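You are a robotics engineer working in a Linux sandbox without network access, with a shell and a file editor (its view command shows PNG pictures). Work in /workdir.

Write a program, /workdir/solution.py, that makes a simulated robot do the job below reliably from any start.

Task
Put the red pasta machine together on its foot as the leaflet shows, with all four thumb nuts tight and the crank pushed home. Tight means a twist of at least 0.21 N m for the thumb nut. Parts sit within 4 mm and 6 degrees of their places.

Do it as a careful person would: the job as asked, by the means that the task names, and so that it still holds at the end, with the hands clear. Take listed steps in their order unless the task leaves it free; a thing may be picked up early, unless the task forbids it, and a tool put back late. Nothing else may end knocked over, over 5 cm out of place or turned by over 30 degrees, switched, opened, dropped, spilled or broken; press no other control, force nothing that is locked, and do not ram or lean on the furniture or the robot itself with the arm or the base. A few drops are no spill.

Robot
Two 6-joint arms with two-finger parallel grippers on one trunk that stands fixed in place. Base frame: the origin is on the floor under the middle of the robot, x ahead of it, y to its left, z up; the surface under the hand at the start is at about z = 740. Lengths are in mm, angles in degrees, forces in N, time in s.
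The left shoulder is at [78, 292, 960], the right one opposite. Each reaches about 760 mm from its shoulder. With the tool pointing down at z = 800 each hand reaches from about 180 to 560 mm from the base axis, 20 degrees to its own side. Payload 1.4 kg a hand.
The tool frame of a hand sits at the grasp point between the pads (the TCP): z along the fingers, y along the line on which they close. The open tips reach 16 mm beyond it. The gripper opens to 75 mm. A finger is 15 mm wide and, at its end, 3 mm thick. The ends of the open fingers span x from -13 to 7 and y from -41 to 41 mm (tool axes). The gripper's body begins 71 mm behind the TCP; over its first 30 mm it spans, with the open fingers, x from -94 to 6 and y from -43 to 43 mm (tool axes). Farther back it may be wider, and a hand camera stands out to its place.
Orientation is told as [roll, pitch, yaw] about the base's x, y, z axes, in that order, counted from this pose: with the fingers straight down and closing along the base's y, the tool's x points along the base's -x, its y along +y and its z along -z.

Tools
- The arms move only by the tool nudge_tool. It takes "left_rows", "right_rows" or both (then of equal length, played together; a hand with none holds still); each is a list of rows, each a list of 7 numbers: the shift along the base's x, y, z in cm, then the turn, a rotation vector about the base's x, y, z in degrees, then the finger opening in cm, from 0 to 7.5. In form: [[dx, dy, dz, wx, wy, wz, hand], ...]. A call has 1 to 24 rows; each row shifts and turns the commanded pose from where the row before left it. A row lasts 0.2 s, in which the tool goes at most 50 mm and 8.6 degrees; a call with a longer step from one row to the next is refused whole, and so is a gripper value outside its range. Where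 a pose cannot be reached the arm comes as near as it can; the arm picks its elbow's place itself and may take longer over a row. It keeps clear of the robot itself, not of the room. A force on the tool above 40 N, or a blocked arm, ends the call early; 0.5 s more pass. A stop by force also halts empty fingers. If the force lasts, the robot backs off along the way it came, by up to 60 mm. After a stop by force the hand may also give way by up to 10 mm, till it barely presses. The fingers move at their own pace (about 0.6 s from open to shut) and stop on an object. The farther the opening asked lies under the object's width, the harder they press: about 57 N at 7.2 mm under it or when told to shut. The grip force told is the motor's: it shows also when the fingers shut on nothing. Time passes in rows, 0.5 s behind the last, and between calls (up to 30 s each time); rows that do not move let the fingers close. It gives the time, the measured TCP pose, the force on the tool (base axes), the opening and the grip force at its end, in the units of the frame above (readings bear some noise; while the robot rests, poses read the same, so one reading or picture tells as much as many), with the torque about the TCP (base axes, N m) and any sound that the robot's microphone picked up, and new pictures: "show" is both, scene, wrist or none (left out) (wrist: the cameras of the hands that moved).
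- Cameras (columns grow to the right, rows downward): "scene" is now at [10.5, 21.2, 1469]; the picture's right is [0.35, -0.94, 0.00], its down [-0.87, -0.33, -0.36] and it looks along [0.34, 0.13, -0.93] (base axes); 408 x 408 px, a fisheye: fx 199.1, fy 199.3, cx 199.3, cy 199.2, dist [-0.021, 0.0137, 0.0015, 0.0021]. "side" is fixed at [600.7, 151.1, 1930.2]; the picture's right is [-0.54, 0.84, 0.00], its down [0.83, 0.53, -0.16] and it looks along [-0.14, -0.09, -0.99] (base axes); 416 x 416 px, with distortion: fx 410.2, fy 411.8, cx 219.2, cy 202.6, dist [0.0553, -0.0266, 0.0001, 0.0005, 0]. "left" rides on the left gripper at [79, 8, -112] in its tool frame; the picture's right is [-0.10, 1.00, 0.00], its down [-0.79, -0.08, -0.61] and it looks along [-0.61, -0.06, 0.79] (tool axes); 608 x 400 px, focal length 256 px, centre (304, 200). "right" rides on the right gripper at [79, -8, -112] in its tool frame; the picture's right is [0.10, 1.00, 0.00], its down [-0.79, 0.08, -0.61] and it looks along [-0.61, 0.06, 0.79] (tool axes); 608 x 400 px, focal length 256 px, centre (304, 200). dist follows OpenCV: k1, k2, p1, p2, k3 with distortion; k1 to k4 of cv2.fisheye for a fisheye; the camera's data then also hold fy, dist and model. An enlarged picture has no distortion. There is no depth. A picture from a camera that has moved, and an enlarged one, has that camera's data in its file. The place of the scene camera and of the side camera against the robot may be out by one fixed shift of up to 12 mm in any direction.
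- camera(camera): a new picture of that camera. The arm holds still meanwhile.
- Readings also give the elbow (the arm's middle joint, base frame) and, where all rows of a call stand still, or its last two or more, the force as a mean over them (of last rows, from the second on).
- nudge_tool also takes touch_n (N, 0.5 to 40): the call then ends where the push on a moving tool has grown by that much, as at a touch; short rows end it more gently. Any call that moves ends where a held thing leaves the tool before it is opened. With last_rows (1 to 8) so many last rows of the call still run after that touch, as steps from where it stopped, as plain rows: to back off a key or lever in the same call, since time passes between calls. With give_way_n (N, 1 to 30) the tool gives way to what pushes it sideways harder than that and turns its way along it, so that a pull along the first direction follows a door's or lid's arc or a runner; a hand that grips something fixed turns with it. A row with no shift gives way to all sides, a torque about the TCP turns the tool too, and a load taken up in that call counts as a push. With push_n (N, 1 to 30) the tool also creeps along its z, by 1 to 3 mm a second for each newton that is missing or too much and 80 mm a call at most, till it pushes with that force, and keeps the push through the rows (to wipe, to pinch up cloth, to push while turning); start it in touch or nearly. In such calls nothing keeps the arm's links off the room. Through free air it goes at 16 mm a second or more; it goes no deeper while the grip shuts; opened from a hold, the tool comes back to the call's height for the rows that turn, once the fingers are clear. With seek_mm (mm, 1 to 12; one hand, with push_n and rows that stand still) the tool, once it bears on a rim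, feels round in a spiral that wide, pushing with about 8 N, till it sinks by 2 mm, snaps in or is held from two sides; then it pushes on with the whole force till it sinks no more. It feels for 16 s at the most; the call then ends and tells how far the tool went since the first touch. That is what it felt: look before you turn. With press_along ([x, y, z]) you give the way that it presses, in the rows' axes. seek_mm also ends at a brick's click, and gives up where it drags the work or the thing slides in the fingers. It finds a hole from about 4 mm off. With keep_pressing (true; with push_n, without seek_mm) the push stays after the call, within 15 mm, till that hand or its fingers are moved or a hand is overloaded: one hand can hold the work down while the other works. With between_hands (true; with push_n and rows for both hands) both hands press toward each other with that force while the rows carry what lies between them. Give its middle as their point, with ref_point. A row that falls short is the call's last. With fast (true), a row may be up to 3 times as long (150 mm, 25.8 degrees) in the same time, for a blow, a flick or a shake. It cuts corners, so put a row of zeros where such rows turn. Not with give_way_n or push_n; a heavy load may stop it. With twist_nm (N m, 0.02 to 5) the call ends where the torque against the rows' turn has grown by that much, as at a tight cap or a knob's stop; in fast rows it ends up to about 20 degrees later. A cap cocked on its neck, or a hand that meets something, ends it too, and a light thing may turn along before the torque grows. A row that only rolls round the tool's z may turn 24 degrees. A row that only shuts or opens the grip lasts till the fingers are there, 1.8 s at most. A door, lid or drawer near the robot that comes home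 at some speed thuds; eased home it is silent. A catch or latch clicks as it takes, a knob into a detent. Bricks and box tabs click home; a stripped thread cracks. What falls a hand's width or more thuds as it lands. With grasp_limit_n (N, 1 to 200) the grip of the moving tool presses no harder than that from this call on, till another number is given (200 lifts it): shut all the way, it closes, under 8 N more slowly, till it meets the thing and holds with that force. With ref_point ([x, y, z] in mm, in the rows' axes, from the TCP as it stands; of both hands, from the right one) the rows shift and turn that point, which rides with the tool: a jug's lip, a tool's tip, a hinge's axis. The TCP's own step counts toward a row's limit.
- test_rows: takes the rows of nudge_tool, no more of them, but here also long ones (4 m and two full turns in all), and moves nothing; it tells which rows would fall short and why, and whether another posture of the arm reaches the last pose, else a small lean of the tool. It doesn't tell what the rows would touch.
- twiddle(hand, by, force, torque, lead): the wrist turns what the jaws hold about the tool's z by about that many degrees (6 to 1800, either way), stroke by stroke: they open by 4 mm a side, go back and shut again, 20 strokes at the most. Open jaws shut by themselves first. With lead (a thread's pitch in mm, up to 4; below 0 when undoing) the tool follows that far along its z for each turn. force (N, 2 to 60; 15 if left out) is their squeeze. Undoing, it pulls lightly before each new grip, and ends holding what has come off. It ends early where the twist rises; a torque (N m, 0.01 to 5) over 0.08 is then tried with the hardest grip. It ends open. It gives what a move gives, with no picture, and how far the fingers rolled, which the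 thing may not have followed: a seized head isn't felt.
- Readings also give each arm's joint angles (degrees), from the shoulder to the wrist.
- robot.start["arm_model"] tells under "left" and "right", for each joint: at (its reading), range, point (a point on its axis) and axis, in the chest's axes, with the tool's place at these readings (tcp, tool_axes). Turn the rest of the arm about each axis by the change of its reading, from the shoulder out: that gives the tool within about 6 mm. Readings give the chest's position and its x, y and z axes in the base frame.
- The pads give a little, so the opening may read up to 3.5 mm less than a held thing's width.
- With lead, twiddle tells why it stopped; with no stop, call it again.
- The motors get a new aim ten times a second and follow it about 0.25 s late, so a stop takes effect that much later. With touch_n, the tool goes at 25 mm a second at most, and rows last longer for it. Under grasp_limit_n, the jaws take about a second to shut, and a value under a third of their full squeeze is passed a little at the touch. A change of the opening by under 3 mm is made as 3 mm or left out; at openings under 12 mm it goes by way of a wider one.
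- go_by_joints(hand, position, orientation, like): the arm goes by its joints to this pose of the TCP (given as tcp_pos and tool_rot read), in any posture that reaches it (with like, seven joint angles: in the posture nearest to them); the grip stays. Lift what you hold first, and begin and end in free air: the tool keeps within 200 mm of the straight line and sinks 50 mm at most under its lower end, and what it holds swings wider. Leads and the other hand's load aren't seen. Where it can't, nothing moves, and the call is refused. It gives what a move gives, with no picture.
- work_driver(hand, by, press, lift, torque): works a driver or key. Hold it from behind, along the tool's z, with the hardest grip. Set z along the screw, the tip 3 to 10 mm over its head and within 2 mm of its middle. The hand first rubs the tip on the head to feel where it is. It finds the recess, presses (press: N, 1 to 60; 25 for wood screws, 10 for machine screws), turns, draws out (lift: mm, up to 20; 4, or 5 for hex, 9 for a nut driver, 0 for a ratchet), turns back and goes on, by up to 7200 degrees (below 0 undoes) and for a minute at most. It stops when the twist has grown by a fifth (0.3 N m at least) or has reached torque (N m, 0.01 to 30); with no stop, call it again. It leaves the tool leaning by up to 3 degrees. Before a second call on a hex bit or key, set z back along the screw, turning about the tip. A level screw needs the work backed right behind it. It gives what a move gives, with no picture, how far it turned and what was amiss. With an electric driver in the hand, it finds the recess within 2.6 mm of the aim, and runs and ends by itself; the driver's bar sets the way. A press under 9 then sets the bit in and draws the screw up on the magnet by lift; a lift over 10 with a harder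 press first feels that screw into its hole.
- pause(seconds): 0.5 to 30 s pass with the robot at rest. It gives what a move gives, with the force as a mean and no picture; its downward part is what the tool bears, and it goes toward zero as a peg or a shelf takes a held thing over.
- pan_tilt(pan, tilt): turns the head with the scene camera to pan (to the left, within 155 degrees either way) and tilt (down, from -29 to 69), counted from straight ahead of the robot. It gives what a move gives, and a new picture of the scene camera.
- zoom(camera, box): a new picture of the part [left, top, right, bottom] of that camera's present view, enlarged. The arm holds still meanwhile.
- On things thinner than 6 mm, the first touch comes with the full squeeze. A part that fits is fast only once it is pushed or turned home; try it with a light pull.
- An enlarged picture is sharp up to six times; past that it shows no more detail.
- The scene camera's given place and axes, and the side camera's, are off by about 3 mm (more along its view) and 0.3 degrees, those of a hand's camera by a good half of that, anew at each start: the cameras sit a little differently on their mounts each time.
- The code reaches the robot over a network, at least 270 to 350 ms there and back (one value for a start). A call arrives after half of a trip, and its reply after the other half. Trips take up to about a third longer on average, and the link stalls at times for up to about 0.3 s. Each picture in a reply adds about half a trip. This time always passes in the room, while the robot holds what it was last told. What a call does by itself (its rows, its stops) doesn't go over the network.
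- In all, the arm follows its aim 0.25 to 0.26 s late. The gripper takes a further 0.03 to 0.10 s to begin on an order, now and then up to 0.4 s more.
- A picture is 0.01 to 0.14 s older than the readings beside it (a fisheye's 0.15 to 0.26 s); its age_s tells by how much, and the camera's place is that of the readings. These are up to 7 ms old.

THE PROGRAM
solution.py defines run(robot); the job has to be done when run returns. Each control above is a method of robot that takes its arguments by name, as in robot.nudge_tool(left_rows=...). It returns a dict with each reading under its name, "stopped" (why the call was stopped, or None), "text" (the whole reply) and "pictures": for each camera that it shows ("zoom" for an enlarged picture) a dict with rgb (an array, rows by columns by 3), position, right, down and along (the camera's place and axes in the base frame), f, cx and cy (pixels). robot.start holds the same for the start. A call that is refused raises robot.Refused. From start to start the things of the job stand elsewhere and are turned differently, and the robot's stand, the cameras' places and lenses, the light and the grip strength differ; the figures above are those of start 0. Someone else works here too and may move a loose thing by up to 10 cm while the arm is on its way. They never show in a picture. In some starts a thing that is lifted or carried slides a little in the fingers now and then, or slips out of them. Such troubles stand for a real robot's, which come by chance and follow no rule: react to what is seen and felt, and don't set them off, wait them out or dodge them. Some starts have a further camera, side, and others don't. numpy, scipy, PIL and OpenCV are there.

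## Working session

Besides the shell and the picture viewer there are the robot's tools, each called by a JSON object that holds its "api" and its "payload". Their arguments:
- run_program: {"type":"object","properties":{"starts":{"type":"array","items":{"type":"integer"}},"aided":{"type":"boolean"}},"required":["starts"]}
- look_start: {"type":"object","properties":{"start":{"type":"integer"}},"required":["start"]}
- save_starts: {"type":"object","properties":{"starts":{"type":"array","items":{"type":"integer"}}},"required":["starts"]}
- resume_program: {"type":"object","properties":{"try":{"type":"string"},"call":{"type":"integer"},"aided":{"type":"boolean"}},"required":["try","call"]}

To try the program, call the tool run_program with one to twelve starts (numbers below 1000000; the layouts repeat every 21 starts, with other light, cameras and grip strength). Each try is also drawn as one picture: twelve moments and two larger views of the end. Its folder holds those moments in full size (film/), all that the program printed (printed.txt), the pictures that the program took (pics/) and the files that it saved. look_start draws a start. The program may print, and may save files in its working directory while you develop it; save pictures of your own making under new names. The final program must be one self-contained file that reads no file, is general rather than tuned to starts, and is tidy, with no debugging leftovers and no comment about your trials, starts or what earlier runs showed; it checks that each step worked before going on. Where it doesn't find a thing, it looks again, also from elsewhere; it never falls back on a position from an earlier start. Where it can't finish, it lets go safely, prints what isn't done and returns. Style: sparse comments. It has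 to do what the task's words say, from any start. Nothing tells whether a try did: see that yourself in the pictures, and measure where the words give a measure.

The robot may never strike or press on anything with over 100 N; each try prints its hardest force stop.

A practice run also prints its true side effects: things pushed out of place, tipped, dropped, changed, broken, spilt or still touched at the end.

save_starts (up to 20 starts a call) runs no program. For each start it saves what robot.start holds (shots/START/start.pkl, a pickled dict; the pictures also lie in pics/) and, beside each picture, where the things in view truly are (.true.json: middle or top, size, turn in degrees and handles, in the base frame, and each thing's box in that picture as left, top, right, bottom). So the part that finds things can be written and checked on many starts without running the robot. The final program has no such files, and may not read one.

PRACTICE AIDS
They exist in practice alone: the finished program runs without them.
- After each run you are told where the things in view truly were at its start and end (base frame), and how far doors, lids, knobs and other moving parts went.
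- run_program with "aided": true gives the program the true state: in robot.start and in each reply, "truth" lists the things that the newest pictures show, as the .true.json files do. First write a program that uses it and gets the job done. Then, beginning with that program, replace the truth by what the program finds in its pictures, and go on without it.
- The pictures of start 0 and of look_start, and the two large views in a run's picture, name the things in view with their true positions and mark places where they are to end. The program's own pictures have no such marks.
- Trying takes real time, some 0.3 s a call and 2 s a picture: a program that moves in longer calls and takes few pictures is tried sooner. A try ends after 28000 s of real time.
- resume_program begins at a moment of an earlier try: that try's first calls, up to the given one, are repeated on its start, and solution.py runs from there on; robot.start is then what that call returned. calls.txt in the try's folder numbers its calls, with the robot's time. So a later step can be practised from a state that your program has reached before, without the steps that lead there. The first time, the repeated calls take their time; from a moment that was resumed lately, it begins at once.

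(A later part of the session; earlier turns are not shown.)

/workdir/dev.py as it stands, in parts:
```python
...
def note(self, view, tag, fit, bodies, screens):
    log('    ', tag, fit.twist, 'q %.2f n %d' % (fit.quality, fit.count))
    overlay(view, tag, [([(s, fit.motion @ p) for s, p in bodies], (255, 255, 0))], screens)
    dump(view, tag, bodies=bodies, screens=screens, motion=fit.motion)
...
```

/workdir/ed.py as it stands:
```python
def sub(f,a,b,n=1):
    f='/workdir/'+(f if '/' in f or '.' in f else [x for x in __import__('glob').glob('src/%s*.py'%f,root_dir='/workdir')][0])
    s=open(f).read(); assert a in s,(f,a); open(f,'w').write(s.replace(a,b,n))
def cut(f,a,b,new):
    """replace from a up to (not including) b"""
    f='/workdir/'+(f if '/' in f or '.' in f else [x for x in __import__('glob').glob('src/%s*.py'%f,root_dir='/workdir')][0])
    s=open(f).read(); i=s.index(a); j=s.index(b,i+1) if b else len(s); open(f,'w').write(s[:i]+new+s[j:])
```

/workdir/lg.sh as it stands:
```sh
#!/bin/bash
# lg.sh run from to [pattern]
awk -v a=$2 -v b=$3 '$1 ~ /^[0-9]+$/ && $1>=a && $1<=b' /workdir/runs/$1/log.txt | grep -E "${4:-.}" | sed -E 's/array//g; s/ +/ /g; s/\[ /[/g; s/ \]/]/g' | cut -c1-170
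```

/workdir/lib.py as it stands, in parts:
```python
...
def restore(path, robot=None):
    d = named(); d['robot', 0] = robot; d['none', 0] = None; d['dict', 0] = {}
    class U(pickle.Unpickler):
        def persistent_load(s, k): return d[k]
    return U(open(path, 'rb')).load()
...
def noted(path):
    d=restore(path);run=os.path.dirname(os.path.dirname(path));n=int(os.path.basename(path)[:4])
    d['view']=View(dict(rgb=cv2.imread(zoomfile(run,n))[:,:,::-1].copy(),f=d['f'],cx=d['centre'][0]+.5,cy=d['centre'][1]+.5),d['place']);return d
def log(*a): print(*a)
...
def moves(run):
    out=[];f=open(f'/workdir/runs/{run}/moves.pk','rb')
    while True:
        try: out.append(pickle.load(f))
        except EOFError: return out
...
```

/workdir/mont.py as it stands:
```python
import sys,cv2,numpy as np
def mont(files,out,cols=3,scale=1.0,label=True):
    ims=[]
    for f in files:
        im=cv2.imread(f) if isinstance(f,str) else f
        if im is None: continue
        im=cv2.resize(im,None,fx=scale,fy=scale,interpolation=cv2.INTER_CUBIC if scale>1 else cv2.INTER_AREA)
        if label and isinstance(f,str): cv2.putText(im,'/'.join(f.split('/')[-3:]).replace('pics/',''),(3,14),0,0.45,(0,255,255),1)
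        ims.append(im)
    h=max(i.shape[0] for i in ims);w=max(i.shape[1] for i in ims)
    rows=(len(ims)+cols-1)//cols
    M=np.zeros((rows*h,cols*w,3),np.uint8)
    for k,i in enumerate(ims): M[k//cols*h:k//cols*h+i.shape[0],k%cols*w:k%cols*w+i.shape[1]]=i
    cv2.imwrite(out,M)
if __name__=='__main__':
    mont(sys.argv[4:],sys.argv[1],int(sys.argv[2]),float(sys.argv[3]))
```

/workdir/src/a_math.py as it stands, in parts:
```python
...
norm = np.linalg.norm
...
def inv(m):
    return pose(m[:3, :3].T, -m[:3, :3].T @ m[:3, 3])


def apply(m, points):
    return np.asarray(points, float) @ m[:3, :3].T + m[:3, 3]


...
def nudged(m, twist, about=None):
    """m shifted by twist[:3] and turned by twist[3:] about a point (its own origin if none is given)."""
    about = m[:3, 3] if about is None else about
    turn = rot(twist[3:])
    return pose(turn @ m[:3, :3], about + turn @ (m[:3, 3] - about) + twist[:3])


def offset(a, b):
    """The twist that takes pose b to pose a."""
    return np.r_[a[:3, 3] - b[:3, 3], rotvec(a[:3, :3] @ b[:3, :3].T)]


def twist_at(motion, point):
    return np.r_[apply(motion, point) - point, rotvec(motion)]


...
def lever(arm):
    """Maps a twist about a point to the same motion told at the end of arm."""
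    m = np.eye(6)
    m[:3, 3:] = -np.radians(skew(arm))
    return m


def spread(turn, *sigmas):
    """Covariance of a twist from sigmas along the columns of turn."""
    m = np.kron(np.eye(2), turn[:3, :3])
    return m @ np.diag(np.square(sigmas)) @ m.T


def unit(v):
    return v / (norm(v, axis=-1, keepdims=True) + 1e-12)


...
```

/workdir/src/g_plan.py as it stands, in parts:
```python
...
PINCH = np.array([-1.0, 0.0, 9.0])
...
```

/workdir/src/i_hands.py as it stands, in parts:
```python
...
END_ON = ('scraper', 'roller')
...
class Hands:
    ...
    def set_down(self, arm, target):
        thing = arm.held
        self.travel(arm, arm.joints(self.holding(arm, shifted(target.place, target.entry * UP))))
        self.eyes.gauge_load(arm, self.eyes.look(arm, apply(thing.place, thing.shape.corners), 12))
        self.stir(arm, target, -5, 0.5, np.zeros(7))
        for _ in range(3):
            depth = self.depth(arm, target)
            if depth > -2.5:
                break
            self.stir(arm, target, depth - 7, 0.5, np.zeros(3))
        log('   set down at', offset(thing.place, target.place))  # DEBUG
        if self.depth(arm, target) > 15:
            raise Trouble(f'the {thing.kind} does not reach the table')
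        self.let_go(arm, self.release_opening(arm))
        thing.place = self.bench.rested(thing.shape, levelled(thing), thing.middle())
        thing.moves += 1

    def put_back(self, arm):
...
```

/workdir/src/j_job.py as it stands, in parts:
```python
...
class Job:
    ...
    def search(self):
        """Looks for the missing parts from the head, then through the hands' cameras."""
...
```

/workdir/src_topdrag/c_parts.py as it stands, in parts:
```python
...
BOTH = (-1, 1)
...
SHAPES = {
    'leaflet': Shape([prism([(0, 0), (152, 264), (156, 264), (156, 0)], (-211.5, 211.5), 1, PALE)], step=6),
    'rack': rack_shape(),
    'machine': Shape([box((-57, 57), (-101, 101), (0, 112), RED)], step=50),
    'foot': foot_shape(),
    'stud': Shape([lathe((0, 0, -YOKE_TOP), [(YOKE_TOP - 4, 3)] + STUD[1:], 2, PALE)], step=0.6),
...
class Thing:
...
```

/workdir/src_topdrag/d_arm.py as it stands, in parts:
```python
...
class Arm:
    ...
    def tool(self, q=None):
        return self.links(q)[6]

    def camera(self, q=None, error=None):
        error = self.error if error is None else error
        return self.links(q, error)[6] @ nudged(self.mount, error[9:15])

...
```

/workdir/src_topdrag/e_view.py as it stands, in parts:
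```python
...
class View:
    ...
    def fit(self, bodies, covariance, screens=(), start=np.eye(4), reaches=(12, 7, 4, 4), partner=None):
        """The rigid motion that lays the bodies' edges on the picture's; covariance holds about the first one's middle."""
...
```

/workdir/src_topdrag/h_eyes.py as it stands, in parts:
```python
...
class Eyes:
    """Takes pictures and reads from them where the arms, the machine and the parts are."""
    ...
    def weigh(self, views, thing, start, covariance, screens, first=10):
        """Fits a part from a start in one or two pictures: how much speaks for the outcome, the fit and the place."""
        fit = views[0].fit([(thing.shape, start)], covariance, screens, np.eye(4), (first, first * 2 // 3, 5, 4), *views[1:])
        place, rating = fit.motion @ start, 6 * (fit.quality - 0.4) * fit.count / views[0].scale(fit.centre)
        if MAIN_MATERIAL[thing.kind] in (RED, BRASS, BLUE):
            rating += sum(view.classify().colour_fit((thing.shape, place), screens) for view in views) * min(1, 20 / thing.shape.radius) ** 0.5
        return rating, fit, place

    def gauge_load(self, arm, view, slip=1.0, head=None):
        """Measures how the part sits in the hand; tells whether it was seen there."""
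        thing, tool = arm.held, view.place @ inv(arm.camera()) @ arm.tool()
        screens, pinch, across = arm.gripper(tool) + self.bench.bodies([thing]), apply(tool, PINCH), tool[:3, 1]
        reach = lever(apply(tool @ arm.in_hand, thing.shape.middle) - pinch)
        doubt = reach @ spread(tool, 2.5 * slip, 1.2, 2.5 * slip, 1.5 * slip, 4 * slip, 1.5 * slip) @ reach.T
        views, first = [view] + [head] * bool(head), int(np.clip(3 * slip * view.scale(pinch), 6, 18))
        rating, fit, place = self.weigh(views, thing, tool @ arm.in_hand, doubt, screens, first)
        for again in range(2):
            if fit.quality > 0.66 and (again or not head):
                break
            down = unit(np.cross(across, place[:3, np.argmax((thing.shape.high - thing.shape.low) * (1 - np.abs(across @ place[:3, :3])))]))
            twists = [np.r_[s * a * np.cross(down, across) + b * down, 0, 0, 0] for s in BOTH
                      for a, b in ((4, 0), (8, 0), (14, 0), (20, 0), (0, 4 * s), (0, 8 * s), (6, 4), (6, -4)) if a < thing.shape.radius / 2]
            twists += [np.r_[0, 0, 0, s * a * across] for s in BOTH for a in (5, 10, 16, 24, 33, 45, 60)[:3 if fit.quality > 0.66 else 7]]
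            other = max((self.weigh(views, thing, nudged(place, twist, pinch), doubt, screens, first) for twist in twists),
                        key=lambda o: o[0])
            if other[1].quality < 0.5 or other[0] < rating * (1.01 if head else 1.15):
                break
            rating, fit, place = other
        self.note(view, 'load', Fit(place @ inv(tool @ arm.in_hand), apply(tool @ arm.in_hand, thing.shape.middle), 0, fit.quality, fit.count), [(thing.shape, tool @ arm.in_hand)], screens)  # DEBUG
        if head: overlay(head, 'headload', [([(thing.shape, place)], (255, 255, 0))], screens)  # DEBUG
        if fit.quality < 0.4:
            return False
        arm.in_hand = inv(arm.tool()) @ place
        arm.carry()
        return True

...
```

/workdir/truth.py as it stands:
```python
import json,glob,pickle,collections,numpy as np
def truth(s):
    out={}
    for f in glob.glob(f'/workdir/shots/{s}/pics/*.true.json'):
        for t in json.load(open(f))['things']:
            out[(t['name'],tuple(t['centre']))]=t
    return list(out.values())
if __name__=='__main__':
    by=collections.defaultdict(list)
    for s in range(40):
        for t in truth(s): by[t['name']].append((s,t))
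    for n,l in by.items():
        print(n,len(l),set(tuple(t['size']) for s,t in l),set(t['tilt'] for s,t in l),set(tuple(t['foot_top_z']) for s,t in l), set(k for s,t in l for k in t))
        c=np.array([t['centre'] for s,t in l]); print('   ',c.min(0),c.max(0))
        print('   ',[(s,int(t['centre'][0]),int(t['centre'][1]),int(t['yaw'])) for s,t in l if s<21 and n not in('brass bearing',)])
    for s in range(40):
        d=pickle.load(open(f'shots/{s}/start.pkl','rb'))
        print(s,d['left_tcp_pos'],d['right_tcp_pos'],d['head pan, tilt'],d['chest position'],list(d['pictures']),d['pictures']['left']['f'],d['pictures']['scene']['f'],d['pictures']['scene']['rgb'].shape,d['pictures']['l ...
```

View /workdir/v/a.png

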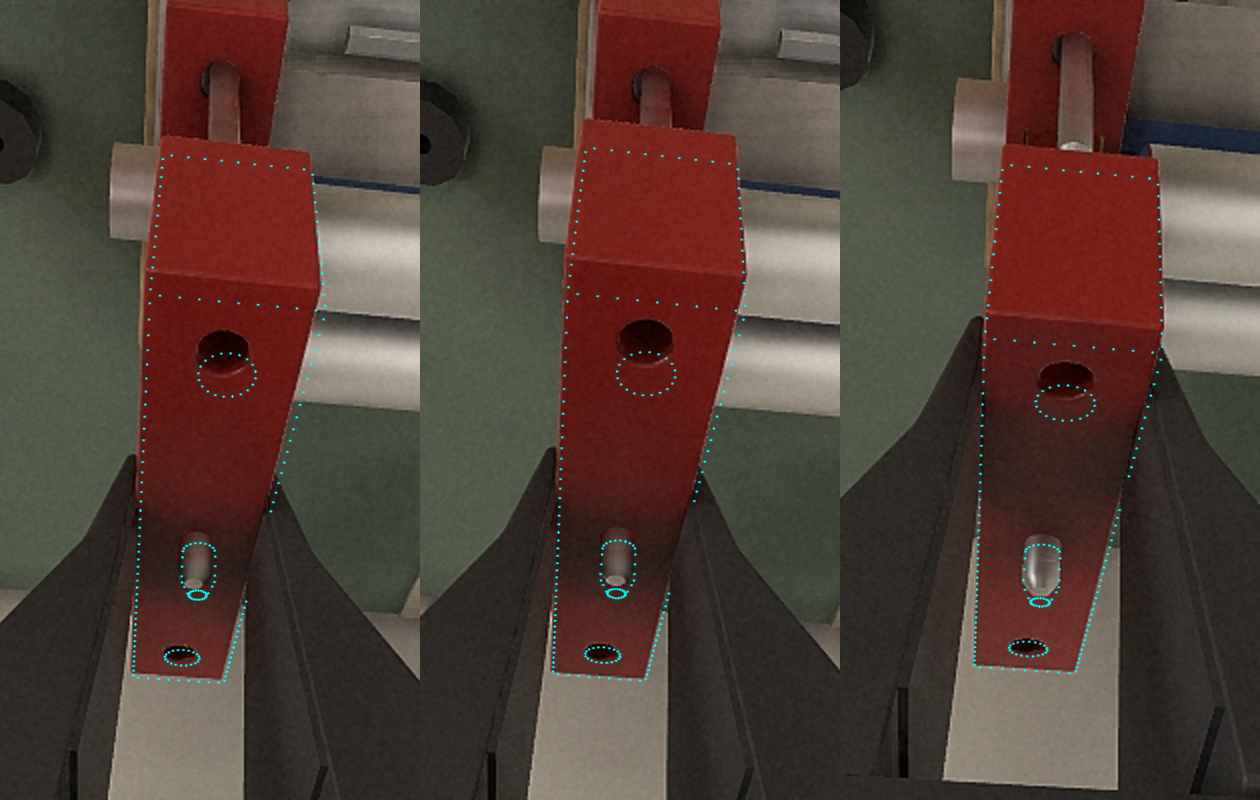

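```bash
cd /workdir && cat > t_load.py <<'E'
from lib import *
import collections
E_=Eyes.__new__(Eyes);stat=collections.defaultdict(list);shown=[]
for run in sys.argv[1:]:
  for f in sorted(glob.glob('runs/%s/n/*_load.pk'%run)):
    d=noted(f);v=d['view'];(sh,pl),=d['bodies'];sc=d['screens'];kind=[k for k in SHAPES if SHAPES[k] is sh][0]
    if kind in END_ON: continue
    t=Thing(kind,pl);tool=sc[2][1];pinch=apply(tool,PINCH);reach=lever(apply(pl,sh.middle)-pinch);doubt=reach@spread(tool,2.5,1.2,2.5,1.5,4,1.5)@reach.T
    old=d['motion']@pl;r0,f0,p0=E_.weigh([v],t,old,doubt,sc,5)
    across=tool[:3,1];down=unit(np.cross(across,pl[:3,np.argmax((sh.high-sh.low)*(1-np.abs(across@pl[:3,:3])))]));side=np.cross(down,across)
    res=[E_.weigh([v],t,pl,doubt,sc,18)]+[E_.weigh([v],t,nudged(old,np.r_[s*3*w,0,0,0]),doubt,sc,12) for w in (down,side) for s in BOTH]
    k=int(np.argmax([r[0] for r in res]));r1,f1,p1=res[k];dd=offset(p1,p0);dm=norm(apply(p1,sh.middle)-apply(p0,sh.middle))
    better=f1.quality>f0.quality+0.04 and r1>r0
    stat[kind].append((f0.quality,better,better and res[0][1].quality>f1.quality-0.02))
    if better: print(f[5:],kind,'q %.2f>%.2f r %.2f'%(f0.quality,f1.quality,r1/r0),k,'d %.1f %.1f'%(dm,norm(dd[3:])))
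for k,s in stat.items(): s=np.array(s);print(k,len(s),np.percentile(s[:,0],(5,25,50,75)),s[:,1:].sum(0))
E
export OMP_NUM_THREADS=1; timeout 550 python t_load.py 021_start30 021_start41 021_start28 > o2.txt; wc -l o2.txt; grep -v nut o2.txt | cut -c10-100 | tail -70; cat o1.txt | grep -v ==
```

```text
27 o2.txt
30/n/0608_load.pk yoke q 0.71>0.85 r 1.17 2 d 2.4 1.2
30/n/0612_load.pk yoke q 0.71>0.83 r 1.16 2 d 4.2 1.3
30/n/0616_load.pk yoke q 0.71>0.84 r 1.18 2 d 6.0 1.8
30/n/0638_load.pk yoke q 0.69>0.75 r 1.10 3 d 4.9 2.9
30/n/0651_load.pk yoke q 0.70>0.74 r 1.10 3 d 5.5 3.4
30/n/0674_load.pk yoke q 0.76>0.86 r 1.13 2 d 1.3 0.7
30/n/0678_load.pk yoke q 0.69>0.86 r 1.24 2 d 2.5 1.7
30/n/0690_load.pk yoke q 0.67>0.87 r 1.30 2 d 2.8 2.3
30/n/0692_load.pk yoke q 0.66>0.85 r 1.34 2 d 2.6 3.3
30/n/0696_load.pk yoke q 0.66>0.75 r 1.20 2 d 1.9 2.6
30/n/0703_load.pk yoke q 0.81>0.86 r 1.07 4 d 1.7 1.8
41/n/0292_load.pk bearing q 0.78>0.84 r 1.08 0 d 1.2 6.0
41/n/0315_load.pk bearing q 0.78>0.83 r 1.06 1 d 0.7 5.9
41/n/0317_load.pk bearing q 0.77>0.82 r 1.07 1 d 0.3 5.6
41/n/0321_load.pk bearing q 0.79>0.86 r 1.17 1 d 1.2 5.3
41/n/0324_load.pk bearing q 0.77>0.83 r 1.11 0 d 0.9 5.5
41/n/0326_load.pk bearing q 0.76>0.83 r 1.09 1 d 0.3 5.4
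41/n/0347_load.pk bearing q 0.79>0.85 r 1.08 1 d 0.7 5.9
41/n/0350_load.pk bearing q 0.75>0.86 r 1.14 1 d 1.1 5.6
e 17 [0.84 0.85 0.86 0.88] [0. 0.]
me 22 [0.84 0.85 0.86 0.88] [0. 0.]
[0.72 0.76 0.84 0.87] [0. 0.]
9 [0.77 0.82 0.85 0.88] [8. 3.]
0.69 0.78 0.83 0.86] [11.  3.]
```

```bash
cd /workdir && grep nut o2.txt | cut -c10-100; python - <<'E'
from ed import *
cut('h_','        for again in range(2):\n            if fit.quality > 0.66 and (again or not head):','            rating, fit, place = other\n        self.note(view, \'load\'','''        for _ in range(3):
            down = unit(np.cross(across, place[:3, np.argmax((thing.shape.high - thing.shape.low) * (1 - np.abs(across @ place[:3, :3])))]))
            slides, turns = [(3, 0), (0, 3)], (5, 10, 16) * bool(head)
            if fit.quality < 0.66:
                slides, turns = slides + [(8, 0), (14, 0), (20, 0), (0, 8), (6, 4), (6, -4)], (5, 10, 16, 24, 33, 45, 60)
            twists = [np.r_[s * (a * np.cross(down, across) + b * down), 0, 0, 0] for s in BOTH for a, b in slides if a < thing.shape.radius / 2]
            twists += [np.r_[0, 0, 0, s * a * across] for s in BOTH for a in turns]
            other = max((self.weigh(views, thing, nudged(place, twist, pinch), doubt, screens, max(first, 12)) for twist in twists),
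                        key=lambda o: o[0])
            if other[1].quality < 0.5 or other[0] < rating * (1.01 if head or other[1].quality > fit.quality + 0.04 else 1.15):
                break
''')
E
./lg.sh 021_start41 441 505 | cut -c1-150 | grep -v "pulse\|anchor\|cpu\|aim" | head -60; ./lg.sh 021_start28 535 595 | cut -c1-150 | grep -v "pulse\|anchor\|cpu\|aim" | head -60
```

```text
28/n/1280_load.pk nut q 0.80>0.84 r 1.13 2 d 0.1 1.3
28/n/1386_load.pk nut q 0.78>0.84 r 1.12 0 d 0.2 2.0
0.81 0.83 0.85 0.86] [2. 1.]
 441 840 glance [-0.8 -0.44 0.99 -0.04 -0.18 -0.09] q 0.75 n 1620
 441 840 fix [-0.05 1.4 -0.76 0.61 0.02 0.23] q 0.88 n 770
 441 840 CHECKPOINT 8
 441 840 == yoke left from [515.85 524.26 760.47] to [516.57 -34.91 850.] cost 6.9 final 1 rough 0 gap 9 lean 36 36 slant [0. 0. 0.] pinch [0. 0. 24.5
 442 843 reset moved [-0.04 -0. -0. -0. -0.01 -0.01]
 443 848 travel right 17 rows; miss [0.01 -0.09 -0.16 -0.06 0.28 -0.09] [0.41 -0.89 1.15] bias [0.01 -0.38 -0.33 -0.06 0.19 0.01]
 444 852 travel left 13 rows; miss [0.06 -0.35 0.36 0.32 0.02 -0.04] [-2.16 -1.28 0.73] bias [0.05 -0.4 -0.09 -0.04 0.03 0.01]
 445 852 spot [(([-3.95, 3.23, 1.87, 0.78, 0.39, -0.]), 'agree 0.95 q 0.84 shown 1.00')]
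 447 855 spot [(([-0.73, 1.19, 0.71, 0.04, -0.33, 0.1]), 'agree 0.88 q 0.84 shown 0.99')]
 447 855 at 14 miss in tool [0. -2.23 -0.61 -0.15 0.04 0.4]
 449 859 at 0 miss in tool [0.78 0.64 0.07 -0.46 -0.39 0.28]
 450 860 width 21.3 of 22
 452 863 load [-0.4 -0.55 0.28 -0.08 -0.56 0.02] q 0.84 n 1170
 452 863 goal [0. 0. 0. 0. 0. 0.] lean 36
 454 872 travel left 32 rows; miss [0.38 0.56 -1.88 2.33 -0.21 -0.15] [-5.27 -1.03 2.05] bias [-0.05 -0.5 0.05 -0.36 0.09 0.05]
 455 872 load [0.22 0.09 -0.35 0.17 0.42 0.14] q 0.85 n 536
 457 874 load [-1.34 -0.07 0.1 -0.27 -1.3 -0.02] q 0.84 n 961
 459 880 sink 0 at [-0.73 1.03 42.33 -0.3 0.02 0.03] stop 37.5 [3. -3.9 4.2]
 460 885 sink 1 at [-0.76 0.5 42.17 -0.28 0.03 -0.02] stop 38.8 [0.5 -0.7 1.]
 461 891 sink 2 at [0.61 -0.47 32.39 -0.1 0.25 0.03] stop 38.7 [1. -0.6 -2.5]
 462 894 sink 0 at [1.6 0.26 2.19 -0.14 0.09 0.3] stop 4.4 [2.5 -4.3 2.8]
 463 897 sink 0 at [1.23 -0.56 2.52 -0.5 -0.35 0.26] stop -2.5 [-0.1 -1.4 0.3]
 464 897 load [-1.82 0.16 -0.11 0.11 -0.81 0.04] q 0.86 n 731
 464 897 ended at [-1.63 -1.24 2.65 -0.4 -0.07 -0.25] aside -0.0
 466 901 load [-0.13 -0.12 -0.43 -0.15 -0.69 0.14] q 0.84 n 939
 470 907 load [-0.84 0.05 -0.27 0.12 -1.06 0.11] q 0.74 n 913
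 472 912 sink 0 at [-0.17 0.72 42.48 -0.93 0.54 -0.05] stop 37.5 [1.2 -1.4 1.8]
 473 917 sink 1 at [0.13 -1.02 41.86 -0.63 0.14 -0.08] stop 39.0 [-2.8 2.5 -2.2]
 474 923 sink 2 at [0.48 -1.81 33.41 -0.31 0.09 -0.03] stop 38.4 [2.7 -2.3 -1.2]
 475 926 sink 0 at [1.45 -1.12 2.82 -0.3 -0.24 0.18] stop 5.4 [0.8 -1.1 0.4]
 476 929 sink 0 at [1.74 -0.95 2.62 -0.33 -0.26 0.25] stop -2.5 [2.2 -0.9 1.6]
 477 929 load [-2.27 0.17 0.12 -0.02 -0.48 -0.08] q 0.86 n 748
 477 929 ended at [-1.68 -1.72 2.62 -0.28 -0.02 -0.37] aside 0.0
 479 933 load [0.04 0.05 -0.24 0.05 -0.53 0.34] q 0.84 n 942
 482 937 load [-1.27 0.18 -0.2 -0.22 -1.06 0.07] q 0.81 n 906
 483 941 sink 0 at [-1.39 2.15 42.69 -0.73 -0.2 0.19] stop 37.5 [-0.8 1.7 0.7]
 484 946 sink 1 at [0.73 -0.84 32.99 -0.23 0.34 0.05] stop 39.2 [0.6 -0.3 -1.5]
 485 950 sink 0 at [0.86 -0.99 3.03 -0.39 -0.25 0.19] stop 5.0 [1.8 -1.2 -0.3]
 486 953 sink 0 at [1.07 -0.72 2.65 -0.43 -0.24 0.24] stop -2.5 [3.5 -3.4 3.5]
 487 953 load [-1.45 -0.08 0.07 0.3 -0.56 -0.06] q 0.84 n 742
 487 953 ended at [-1.63 -1.55 2.71 -0.13 -0.07 -0.32] aside 0.0
 489 956 load [0.11 0.09 -0.29 0.01 -0.67 0.44] q 0.83 n 950
 493 962 load [-1.48 0.07 -0.09 0. -0.79 -0.02] q 0.84 n 906
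 494 966 sink 0 at [-0.49 0.86 42.86 -0.52 -0.02 0.28] stop 37.5 [1.5 -1.3 1.9]
 495 972 sink 1 at [0.95 -0.62 33.99 -0.23 0.13 0.26] stop 39.4 [-1.1 0.1 -1.7]
 496 975 sink 0 at [1.94 0.14 2.29 -0.11 -0.06 0.48] stop 6.0 [4. -4.7 1.3]
 497 978 sink 0 at [1.9 -0.29 2.66 -0.55 -0.62 0.39] stop -2.5 [2.7 -3.1 1.9]
 498 978 load [-1.75 0.36 0.17 -0.18 0.11 -0.16] q 0.85 n 738
 498 978 ended at [-1.57 -1.7 2.39 -0.67 0.13 -0.22] aside 0.0
 502 982 glance [0.06 0.04 0.21 0.05 -0.99 -0.11] q 0.80 n 2424
 502 982 fix [0.16 -0.3 -0.16 -0.19 2.06 0.38] q 0.78 n 1246
 502 982 CHECKPOINT 7
 502 982 == yoke left from [326.67 244.2 760.44] to [517.44 139.09 850.] cost 4.5 final 1 rough 0 gap 9 lean 18 18 slant [0. 0. 0.] pinch [0.93 0. 27.
 503 984 reset moved [-0.07 -0. -0. -0. -0.07 -0.03]
 505 991 travel left 23 rows; miss [-0.08 -0.06 0.03 -0.19 -0.02 -0.17] [0.95 0.24 0.24] bias [-0.03 -0.55 0.12 -0.32 0.11 0.08]
 535 1094 CHECKPOINT 8
 535 1094 == yoke right from [305.2 -25.49 760.5] to [508.88 -92.99 850.] cost 4.5 final 1 rough 0 gap 9 lean 18 18 slant [0. 0. 0.] pinch [-0.93 0. 2
 536 1100 travel left 15 rows; miss [0.51 -0.06 0.06 -0.03 0.28 0.39] [0.06 -1.26 -0.07] bias [-0.06 -0.25 -0.32 0. -0.05 -0.05]
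 537 1104 travel right 15 rows; miss [0.11 -0.41 -0.05 0.14 0.12 -0.] [0.26 0.75 2.59] bias [-0.07 -0.25 -0.2 -0.14 0.1 -0.08]
 538 1104 spot [(([0.06, 5.18, 0.72, -0.5 , 0.3 , 0.14]), 'agree 0.93 q 0.86 shown 1.00')]
 540 1107 spot [(([-0.54, 0.78, 0.27, 0.28, 0.16, 0.07]), 'agree 0.91 q 0.85 shown 1.00')]
 540 1107 at 14 miss in tool [0.12 -2.93 -1.06 0.67 0.09 -0.22]
 541 1110 at 0 miss in tool [0.36 -0.01 -0.3 0.12 0.13 -0.13]
 542 1111 width 21.4 of 22
 544 1113 load [0.08 0.49 -0.44 1.06 -0.08 -0.35] q 0.81 n 1102
 544 1113 goal [0. 0. 0. 0. 0. 0.] lean 17
 546 1122 travel right 27 rows; miss [-0.09 0.52 -1.58 0.89 0.21 0.01] [1.87 -0.67 2.89] bias [-0.01 -0.41 0.04 -0.25 -0.05 -0.08]
 547 1122 load [0.02 -0.04 0.05 -0.02 0.78 0.01] q 0.82 n 612
 549 1124 load [-1.21 -0.62 -0.5 0.31 -0.59 -0.12] q 0.79 n 946
 551 1130 sink 0 at [-1.68 -0.39 40.7 0.6 -0.06 0.15] stop 37.5 [-1.7 -0.3 0.3]
 552 1135 sink 1 at [-0.74 0.74 40.53 0.47 -0.02 0.22] stop 37.2 [-0.8 -1.7 -0.2]
 554 1142 sink 2 at [-1.35 -0.49 40.72 0.28 0.23 0.14] stop 37.0 [1.3 0.8 1.2]
 555 1142 load [-1.07 0.23 0.03 -0.21 -0.34 0.01] q 0.77 n 981
 555 1142 ended at [-1.12 -0.52 41.07 0.25 0.19 0.23] aside 0.0
 557 1144 load [-1.01 -0.07 0.2 -0.08 0.15 -0.14] q 0.81 n 924
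 558 1148 sink 0 at [-1.14 -0.85 40.9 0.03 0.48 -0.21] stop 37.5 [-0.4 -0.9 0.]
 559 1154 sink 1 at [-7.35 0.09 40.68 0.37 1.07 0.15] stop 37.4 [-2.8 -2.3 -2.8]
 561 1161 sink 2 at [-1.57 1.43 41.03 0.61 -0.02 0.05] stop 37.2 [-0.5 -1.6 -0.4]
 562 1161 load [-1.78 -0.39 0.78 0.8 0.06 0.33] q 0.82 n 946
 562 1161 ended at [-2.97 2.5 42.52 1.62 0.29 0.67] aside 0.0
 564 1163 load [0.19 0.2 -1.01 -0.76 -0.59 -0.33] q 0.79 n 946
 566 1168 sink 0 at [-0.76 -0.7 41.9 -0.12 -0.34 -0.22] stop 37.5 [1.9 1. 1.]
 567 1174 sink 1 at [-0.93 -0.39 41.69 -0.12 -0.11 -0.11] stop 38.4 [0.8 1.1 1.2]
 569 1181 sink 2 at [-1.72 1.77 41.41 0.59 0.31 0.07] stop 38.2 [0.7 1.4 0.8]
 570 1181 load [-1.26 -0.25 0.89 0.88 0.44 0.2] q 0.80 n 939
 570 1181 ended at [-2.9 2.9 41.67 1.67 1.14 0.34] aside -0.0
 572 1183 load [0.35 0.06 -1.09 -0.86 -0.58 -0.33] q 0.80 n 920
 574 1189 sink 0 at [-0.39 0.21 41.85 -0.17 -0.78 0.39] stop 37.5 [1.2 -0.2 1.5]
 575 1195 sink 1 at [0.14 -1.11 41.5 -0.19 -0.41 0.24] stop 38.4 [1.3 0. 2.5]
 577 1201 sink 2 at [-0.3 -0.95 41.35 -0.06 -0.24 0.26] stop 38.0 [-1.4 -1.9 -0.4]
 578 1201 load [-0.55 -0.13 -0.23 0.19 -0.28 -0.08] q 0.79 n 946
 578 1201 ended at [-0.97 0.58 41.81 0.12 -0.38 0.47] aside -0.0
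 580 1204 load [-0.33 -0.18 -0.04 -0.03 0.06 0.02] q 0.79 n 942
 584 1210 load [-0.41 -0.01 -0.58 -0.52 -0.62 0.12] q 0.82 n 924
 585 1214 sink 0 at [-1.49 -1.52 40.71 0.21 -0.59 0.08] stop 37.5 [0.7 -0.3 0.4]
 586 1219 sink 1 at [1.13 -0.17 30.5 -0.29 0.07 0.1] stop 37.2 [-1.7 -0.4 -2.9]
 587 1223 sink 0 at [1. -1.42 -0.58 -0.43 -0.09 -0.02] stop 2.5 [-0.7 -0.1 -0.7]
 588 1223 load [-0.36 -0.29 0.15 0.46 0.38 -0.04] q 0.79 n 741
 588 1223 ended at [1.17 -0.61 -0.03 -0.12 0.55 -0.] aside -0.0
 592 1227 glance [1.35 0.63 -1.99 -0.36 1.71 0.09] q 0.76 n 2949
 592 1227 fix [0.73 -0.26 0.46 0.1 1.08 0.4] q 0.78 n 1591
 592 1227 CHECKPOINT 7
 592 1227 == yoke left from [493.1 493.94 760.42] to [509.82 81.01 850.] cost 5.1 final 1 rough 0 gap 9 lean 18 18 slant [0. 0. 0.] pinch [-30. 0. 24.
 593 1230 reset moved [0. -0.02 -0.02 0. -0. 0.]
 594 1234 travel right 14 rows; miss [-0.12 -0.12 0.11 -0.18 -0.27 -0.11] [0.31 0.26 -0.05] bias [0.02 -0.47 -0.08 -0.16 0.01 -0.06]
 595 1238 travel left 12 rows; miss [-0.1 -0.25 -0.57 0.48 -0.25 -0.15] [1.7 0.85 4.22] bias [-0.03 -0.19 -0.18 -0.12 0.01 -0.02]
```

```bash
cd /workdir && cat > t_slide.py <<'E'
from lib import *
run,a,b=sys.argv[1],int(sys.argv[2]),int(sys.argv[3]);first=None
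for f in sorted(glob.glob('runs/%s/n/*_load.pk'%run)):
    n=int(os.path.basename(f)[:4])
    if not a<=n<=b: continue
    d=restore(f);(sh,pl),=d['bodies'];tool=d['screens'][2][1];rel=inv(tool)@d['motion']@pl;st=inv(tool)@pl
    first=rel if first is None else first
    an=f.replace('load','anchor');m=twist_at(restore(an)['motion'],apply(pl,sh.middle)) if os.path.exists(an) else None
    print(n,'fit',offset(rel,first),'start',offset(st,first)[:3],'anchor',m)
E
python t_slide.py 021_start41 452 498; python t_slide.py 021_start30 603 616;  python t_slide.py 021_start28 544 588
```

```text
452 fit [0. 0. 0. 0. 0. 0.] start [-0.32 -0.    0.59] anchor None
455 fit [ 0.14  0.14  0.32 -0.2   0.43 -0.02] start [ 0. -0.  0.] anchor [-0.    1.15  2.91 -0.38 -1.23  0.76]
457 fit [ 0.02 -0.16  0.25  0.05 -0.1  -0.03] start [-0.63  0.02  0.83] anchor [-1.5   0.16  0.79  0.1  -1.52  0.63]
464 fit [ 0.26 -0.03 -0.09  0.05  0.16  0.11] start [-1.04 -0.21  0.73] anchor [ 0.95  0.89 -0.19  0.01 -1.11  0.54]
466 fit [ 0.12 -0.38  0.43  0.16  0.12  0.05] start [-0.03 -0.21  0.01] anchor [-1.51 -0.25  1.24 -0.03 -1.4   0.42]
470 fit [-0.32 -0.4   0.99  0.07  0.06  0.15] start [-0.85 -0.49  1.04] anchor [-1.4   0.58 -0.    0.24 -1.03  0.38]
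477 fit [ 0.4  -0.34  0.16  0.21  0.35  0.26] start [-1.22 -0.49  1.51] anchor [ 1.07  0.97  0.14 -0.06 -0.72  0.54]
479 fit [ 0.23 -0.4   0.54  0.04  0.23  0.15] start [ 0.27 -0.46  0.21] anchor [-1.13  0.3   1.31 -0.1  -1.27  0.34]
482 fit [ 0.13 -0.51  0.82  0.17  0.09  0.06] start [-0.7  -0.61  1.2 ] anchor [-1.61 -0.53 -0.08  0.2  -0.7   0.27]
487 fit [ 0.36 -0.39  0.46  0.13  0.08  0.37] start [-0.6  -0.41  1.25] anchor [ 1.19  0.86  0.02  0.   -0.75  0.51]
489 fit [ 0.11 -0.41  0.88 -0.02 -0.15  0.13] start [ 0.23 -0.5   0.43] anchor [-1.05 -0.08  1.18 -0.06 -1.3   0.37]
493 fit [ 0.2  -0.48  0.86  0.01 -0.04  0.25] start [-0.81 -0.56  1.5 ] anchor [-1.31  0.04  0.19 -0.04 -0.94  0.04]
498 fit [ 0.63 -0.41  0.33  0.14  0.78  0.27] start [-0.7  -0.7   1.55] anchor [ 1.46  1.72  0.45 -0.07 -0.65  0.46]
603 fit [0. 0. 0. 0. 0. 0.] start [0.54 0.06 0.24] anchor None
606 fit [ 0.06 -0.08 -0.03  0.27  0.28 -0.09] start [-0.  0. -0.] anchor [-2.02 -2.05 -2.2   0.29 -0.75 -0.14]
608 fit [-1.86  0.6   0.95 -0.73  1.17  0.05] start [-1.85  0.69 -0.4 ] anchor [-1.99 -1.41 -0.34  0.19 -0.52  0.08]
612 fit [-3.21  0.29  2.08 -0.05  1.33 -0.2 ] start [-3.07  1.15  0.92] anchor [-1.18  0.15 -0.56  0.02 -0.55  0.07]
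616 fit [-4.59 -0.08  3.32  0.75  1.39 -0.48] start [-4.21  0.45  2.06] anchor [-0.98 -0.77 -0.29  0.16 -0.35 -0.07]
544 fit [0. 0. 0. 0. 0. 0.] start [ 0.7   0.11 -0.68] anchor None
547 fit [ 0.24 -0.05 -0.13  0.02  0.78 -0.01] start [-0. -0. -0.] anchor [-1.13  0.17 -1.1   0.19 -0.63  0.07]
549 fit [ 0.15 -0.06 -0.21 -0.03  0.66  0.08] start [-0.96  0.45 -0.39] anchor [-1.64 -0.29  0.48 -0.33 -0.42 -0.28]
555 fit [ 0.15  0.04 -0.11  0.04  0.63 -0.11] start [-0.75 -0.12  0.2 ] anchor [-1.32  0.24 -0.3  -0.17 -0.32 -0.08]
557 fit [ 0.4  -0.07 -0.42  0.1   1.05 -0.06] start [-0.55  0.03  0.09] anchor [-1.15  0.52  0.42  0.1  -0.45  0.14]
562 fit [ 1.11  0.01 -1.69 -0.69  1.42 -0.16] start [-0.36  0.09 -0.38] anchor [-0.5  -1.1  -0.69 -0.21 -0.26 -0.3 ]
564 fit [ 0.44 -0.01 -0.49  0.09  1.05 -0.15] start [ 0.51  0.05 -1.57] anchor [-0.69  0.86 -0.24  0.04 -0.12  0.  ]
570 fit [ 1.2   0.02 -1.73 -0.81  1.6  -0.12] start [ 0.12 -0.06 -0.45] anchor [-0.38 -1.02  0.65 -0.19 -0.41 -0.08]
572 fit [ 0.51 -0.08 -0.41  0.11  1.23 -0.08] start [ 0.7   0.15 -1.62] anchor [-1.19  1.05 -0.44  0.16 -0.08  0.06]
578 fit [ 0.55 -0.09 -0.37  0.02  1.07 -0.01] start [ 0.05 -0.03 -0.45] anchor [ 0.17 -1.6  -0.69  0.   -0.15 -0.29]
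580 fit [ 0.52 -0.09 -0.5   0.09  1.26 -0.11] start [ 0.17  0.1  -0.44] anchor [-0.98  1.2  -0.18  0.15 -0.17  0.16]
584 fit [ 0.47 -0.24 -0.1   0.62  0.78 -0.42] start [ 0.1  -0.03 -0.58] anchor [-0.72 -0.75  0.83  0.08 -0.24  0.09]
588 fit [ 0.48 -0.04 -0.38  0.29  1.32 -0.24] start [ 0.06  0.08 -0.09] anchor [-0.75 -1.04 -0.43  0.16 -0.26 -0.05]
```

```bash
cd /workdir && cat > t_ab.py <<'E'
from lib import *
import re,collections
S=collections.defaultdict(list)
for run in sys.argv[1:]:
    M=moves(run);job=restore(sorted(glob.glob('runs/%s/ck_*.pk'%run))[-1]);L=open('runs/%s/log.txt'%run).read().split('\n')
    for l in L:
        m=re.search(r'^ *(\d+) .*(ended at|nut at) \[(.*?)\]',l)
        if not m: continue
        n=int(m[1]);off=np.array(m[3].split(),float);f='runs/%s/n/%04d_load.pk'%(run,n)
        if not os.path.exists(f): continue
        d=restore(f);(sh,pl),=d['bodies'];kind=[k for k in SHAPES if SHAPES[k] is sh][0];place=d['motion']@pl
        if abs(off[2])>(8.3 if kind=='nut' else 4) or norm(off[:2])>4.5: continue
        mv=[x for x in M if x['n']>n];pv=[x for x in M if x['n']<=n][-1]
        if not mv: continue
        arm=[a for a in job.arms if a.side==mv[0]['side']][0];cam=arm.camera(pv['q'],mv[0]['error'])
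        other=cam@inv(d['place'])@place;dl=other[:3,3]-place[:3,3]
        S[kind].append(np.r_[off[:3],off[:3]+dl])
for k,s in S.items():
    s=np.array(s);print('%-12s %2d measured mean %s sd %s | filtered mean %s sd %s'%(k,len(s),s[:,:3].mean(0),s[:,:3].std(0),s[:,3:].mean(0),s[:,3:].std(0)))
E
python t_ab.py 021_start41 021_start30 021_start28 021_start21 020_start0 020_start16 020_start19 019_start20
```

```text
dial frame    7 measured mean [-0.47  0.59  1.1 ] sd [1.18 0.39 0.89] | filtered mean [-0.11  0.52  0.97] sd [1.24 0.37 0.74]
crank frame   8 measured mean [ 1.04 -0.53 -0.14] sd [1.01 0.31 0.32] | filtered mean [ 1.28 -0.56 -0.04] sd [1.17 0.29 0.46]
chute         3 measured mean [-1.37  0.09  0.25] sd [0.73 0.7  0.76] | filtered mean [-1.51  0.16  0.26] sd [0.74 0.63 0.68]
scraper       6 measured mean [-0.36  1.81  1.28] sd [0.24 1.11 0.38] | filtered mean [-0.45  1.81  1.27] sd [0.2  1.13 0.41]
bearing      12 measured mean [-0.7   0.09  0.75] sd [1.73 0.55 1.2 ] | filtered mean [-0.78  0.14  0.83] sd [1.8  0.55 1.22]
roller       10 measured mean [-0.35  0.71  0.66] sd [0.59 1.98 1.25] | filtered mean [-0.57  1.    0.83] sd [0.59 1.52 1.32]
yoke         17 measured mean [ 0.04 -0.43  1.28] sd [1.2  0.77 1.06] | filtered mean [ 0.41 -0.36  1.24] sd [1.26 0.73 1.16]
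nut          13 measured mean [-0.37 -0.74  6.67] sd [0.77 1.02 0.53] | filtered mean [-0.42  0.2   6.18] sd [0.39 1.73 0.64]
crank         8 measured mean [ 0.8  -2.02  0.4 ] sd [0.27 1.05 0.51] | filtered mean [ 0.33 -0.54  0.57] sd [0.8  1.07 0.7 ]
hopper        2 measured mean [-1.7   0.74 -0.6 ] sd [1.22 0.35 0.77] | filtered mean [-1.96  0.79 -1.02] sd [0.74 0.06 0.16]
```

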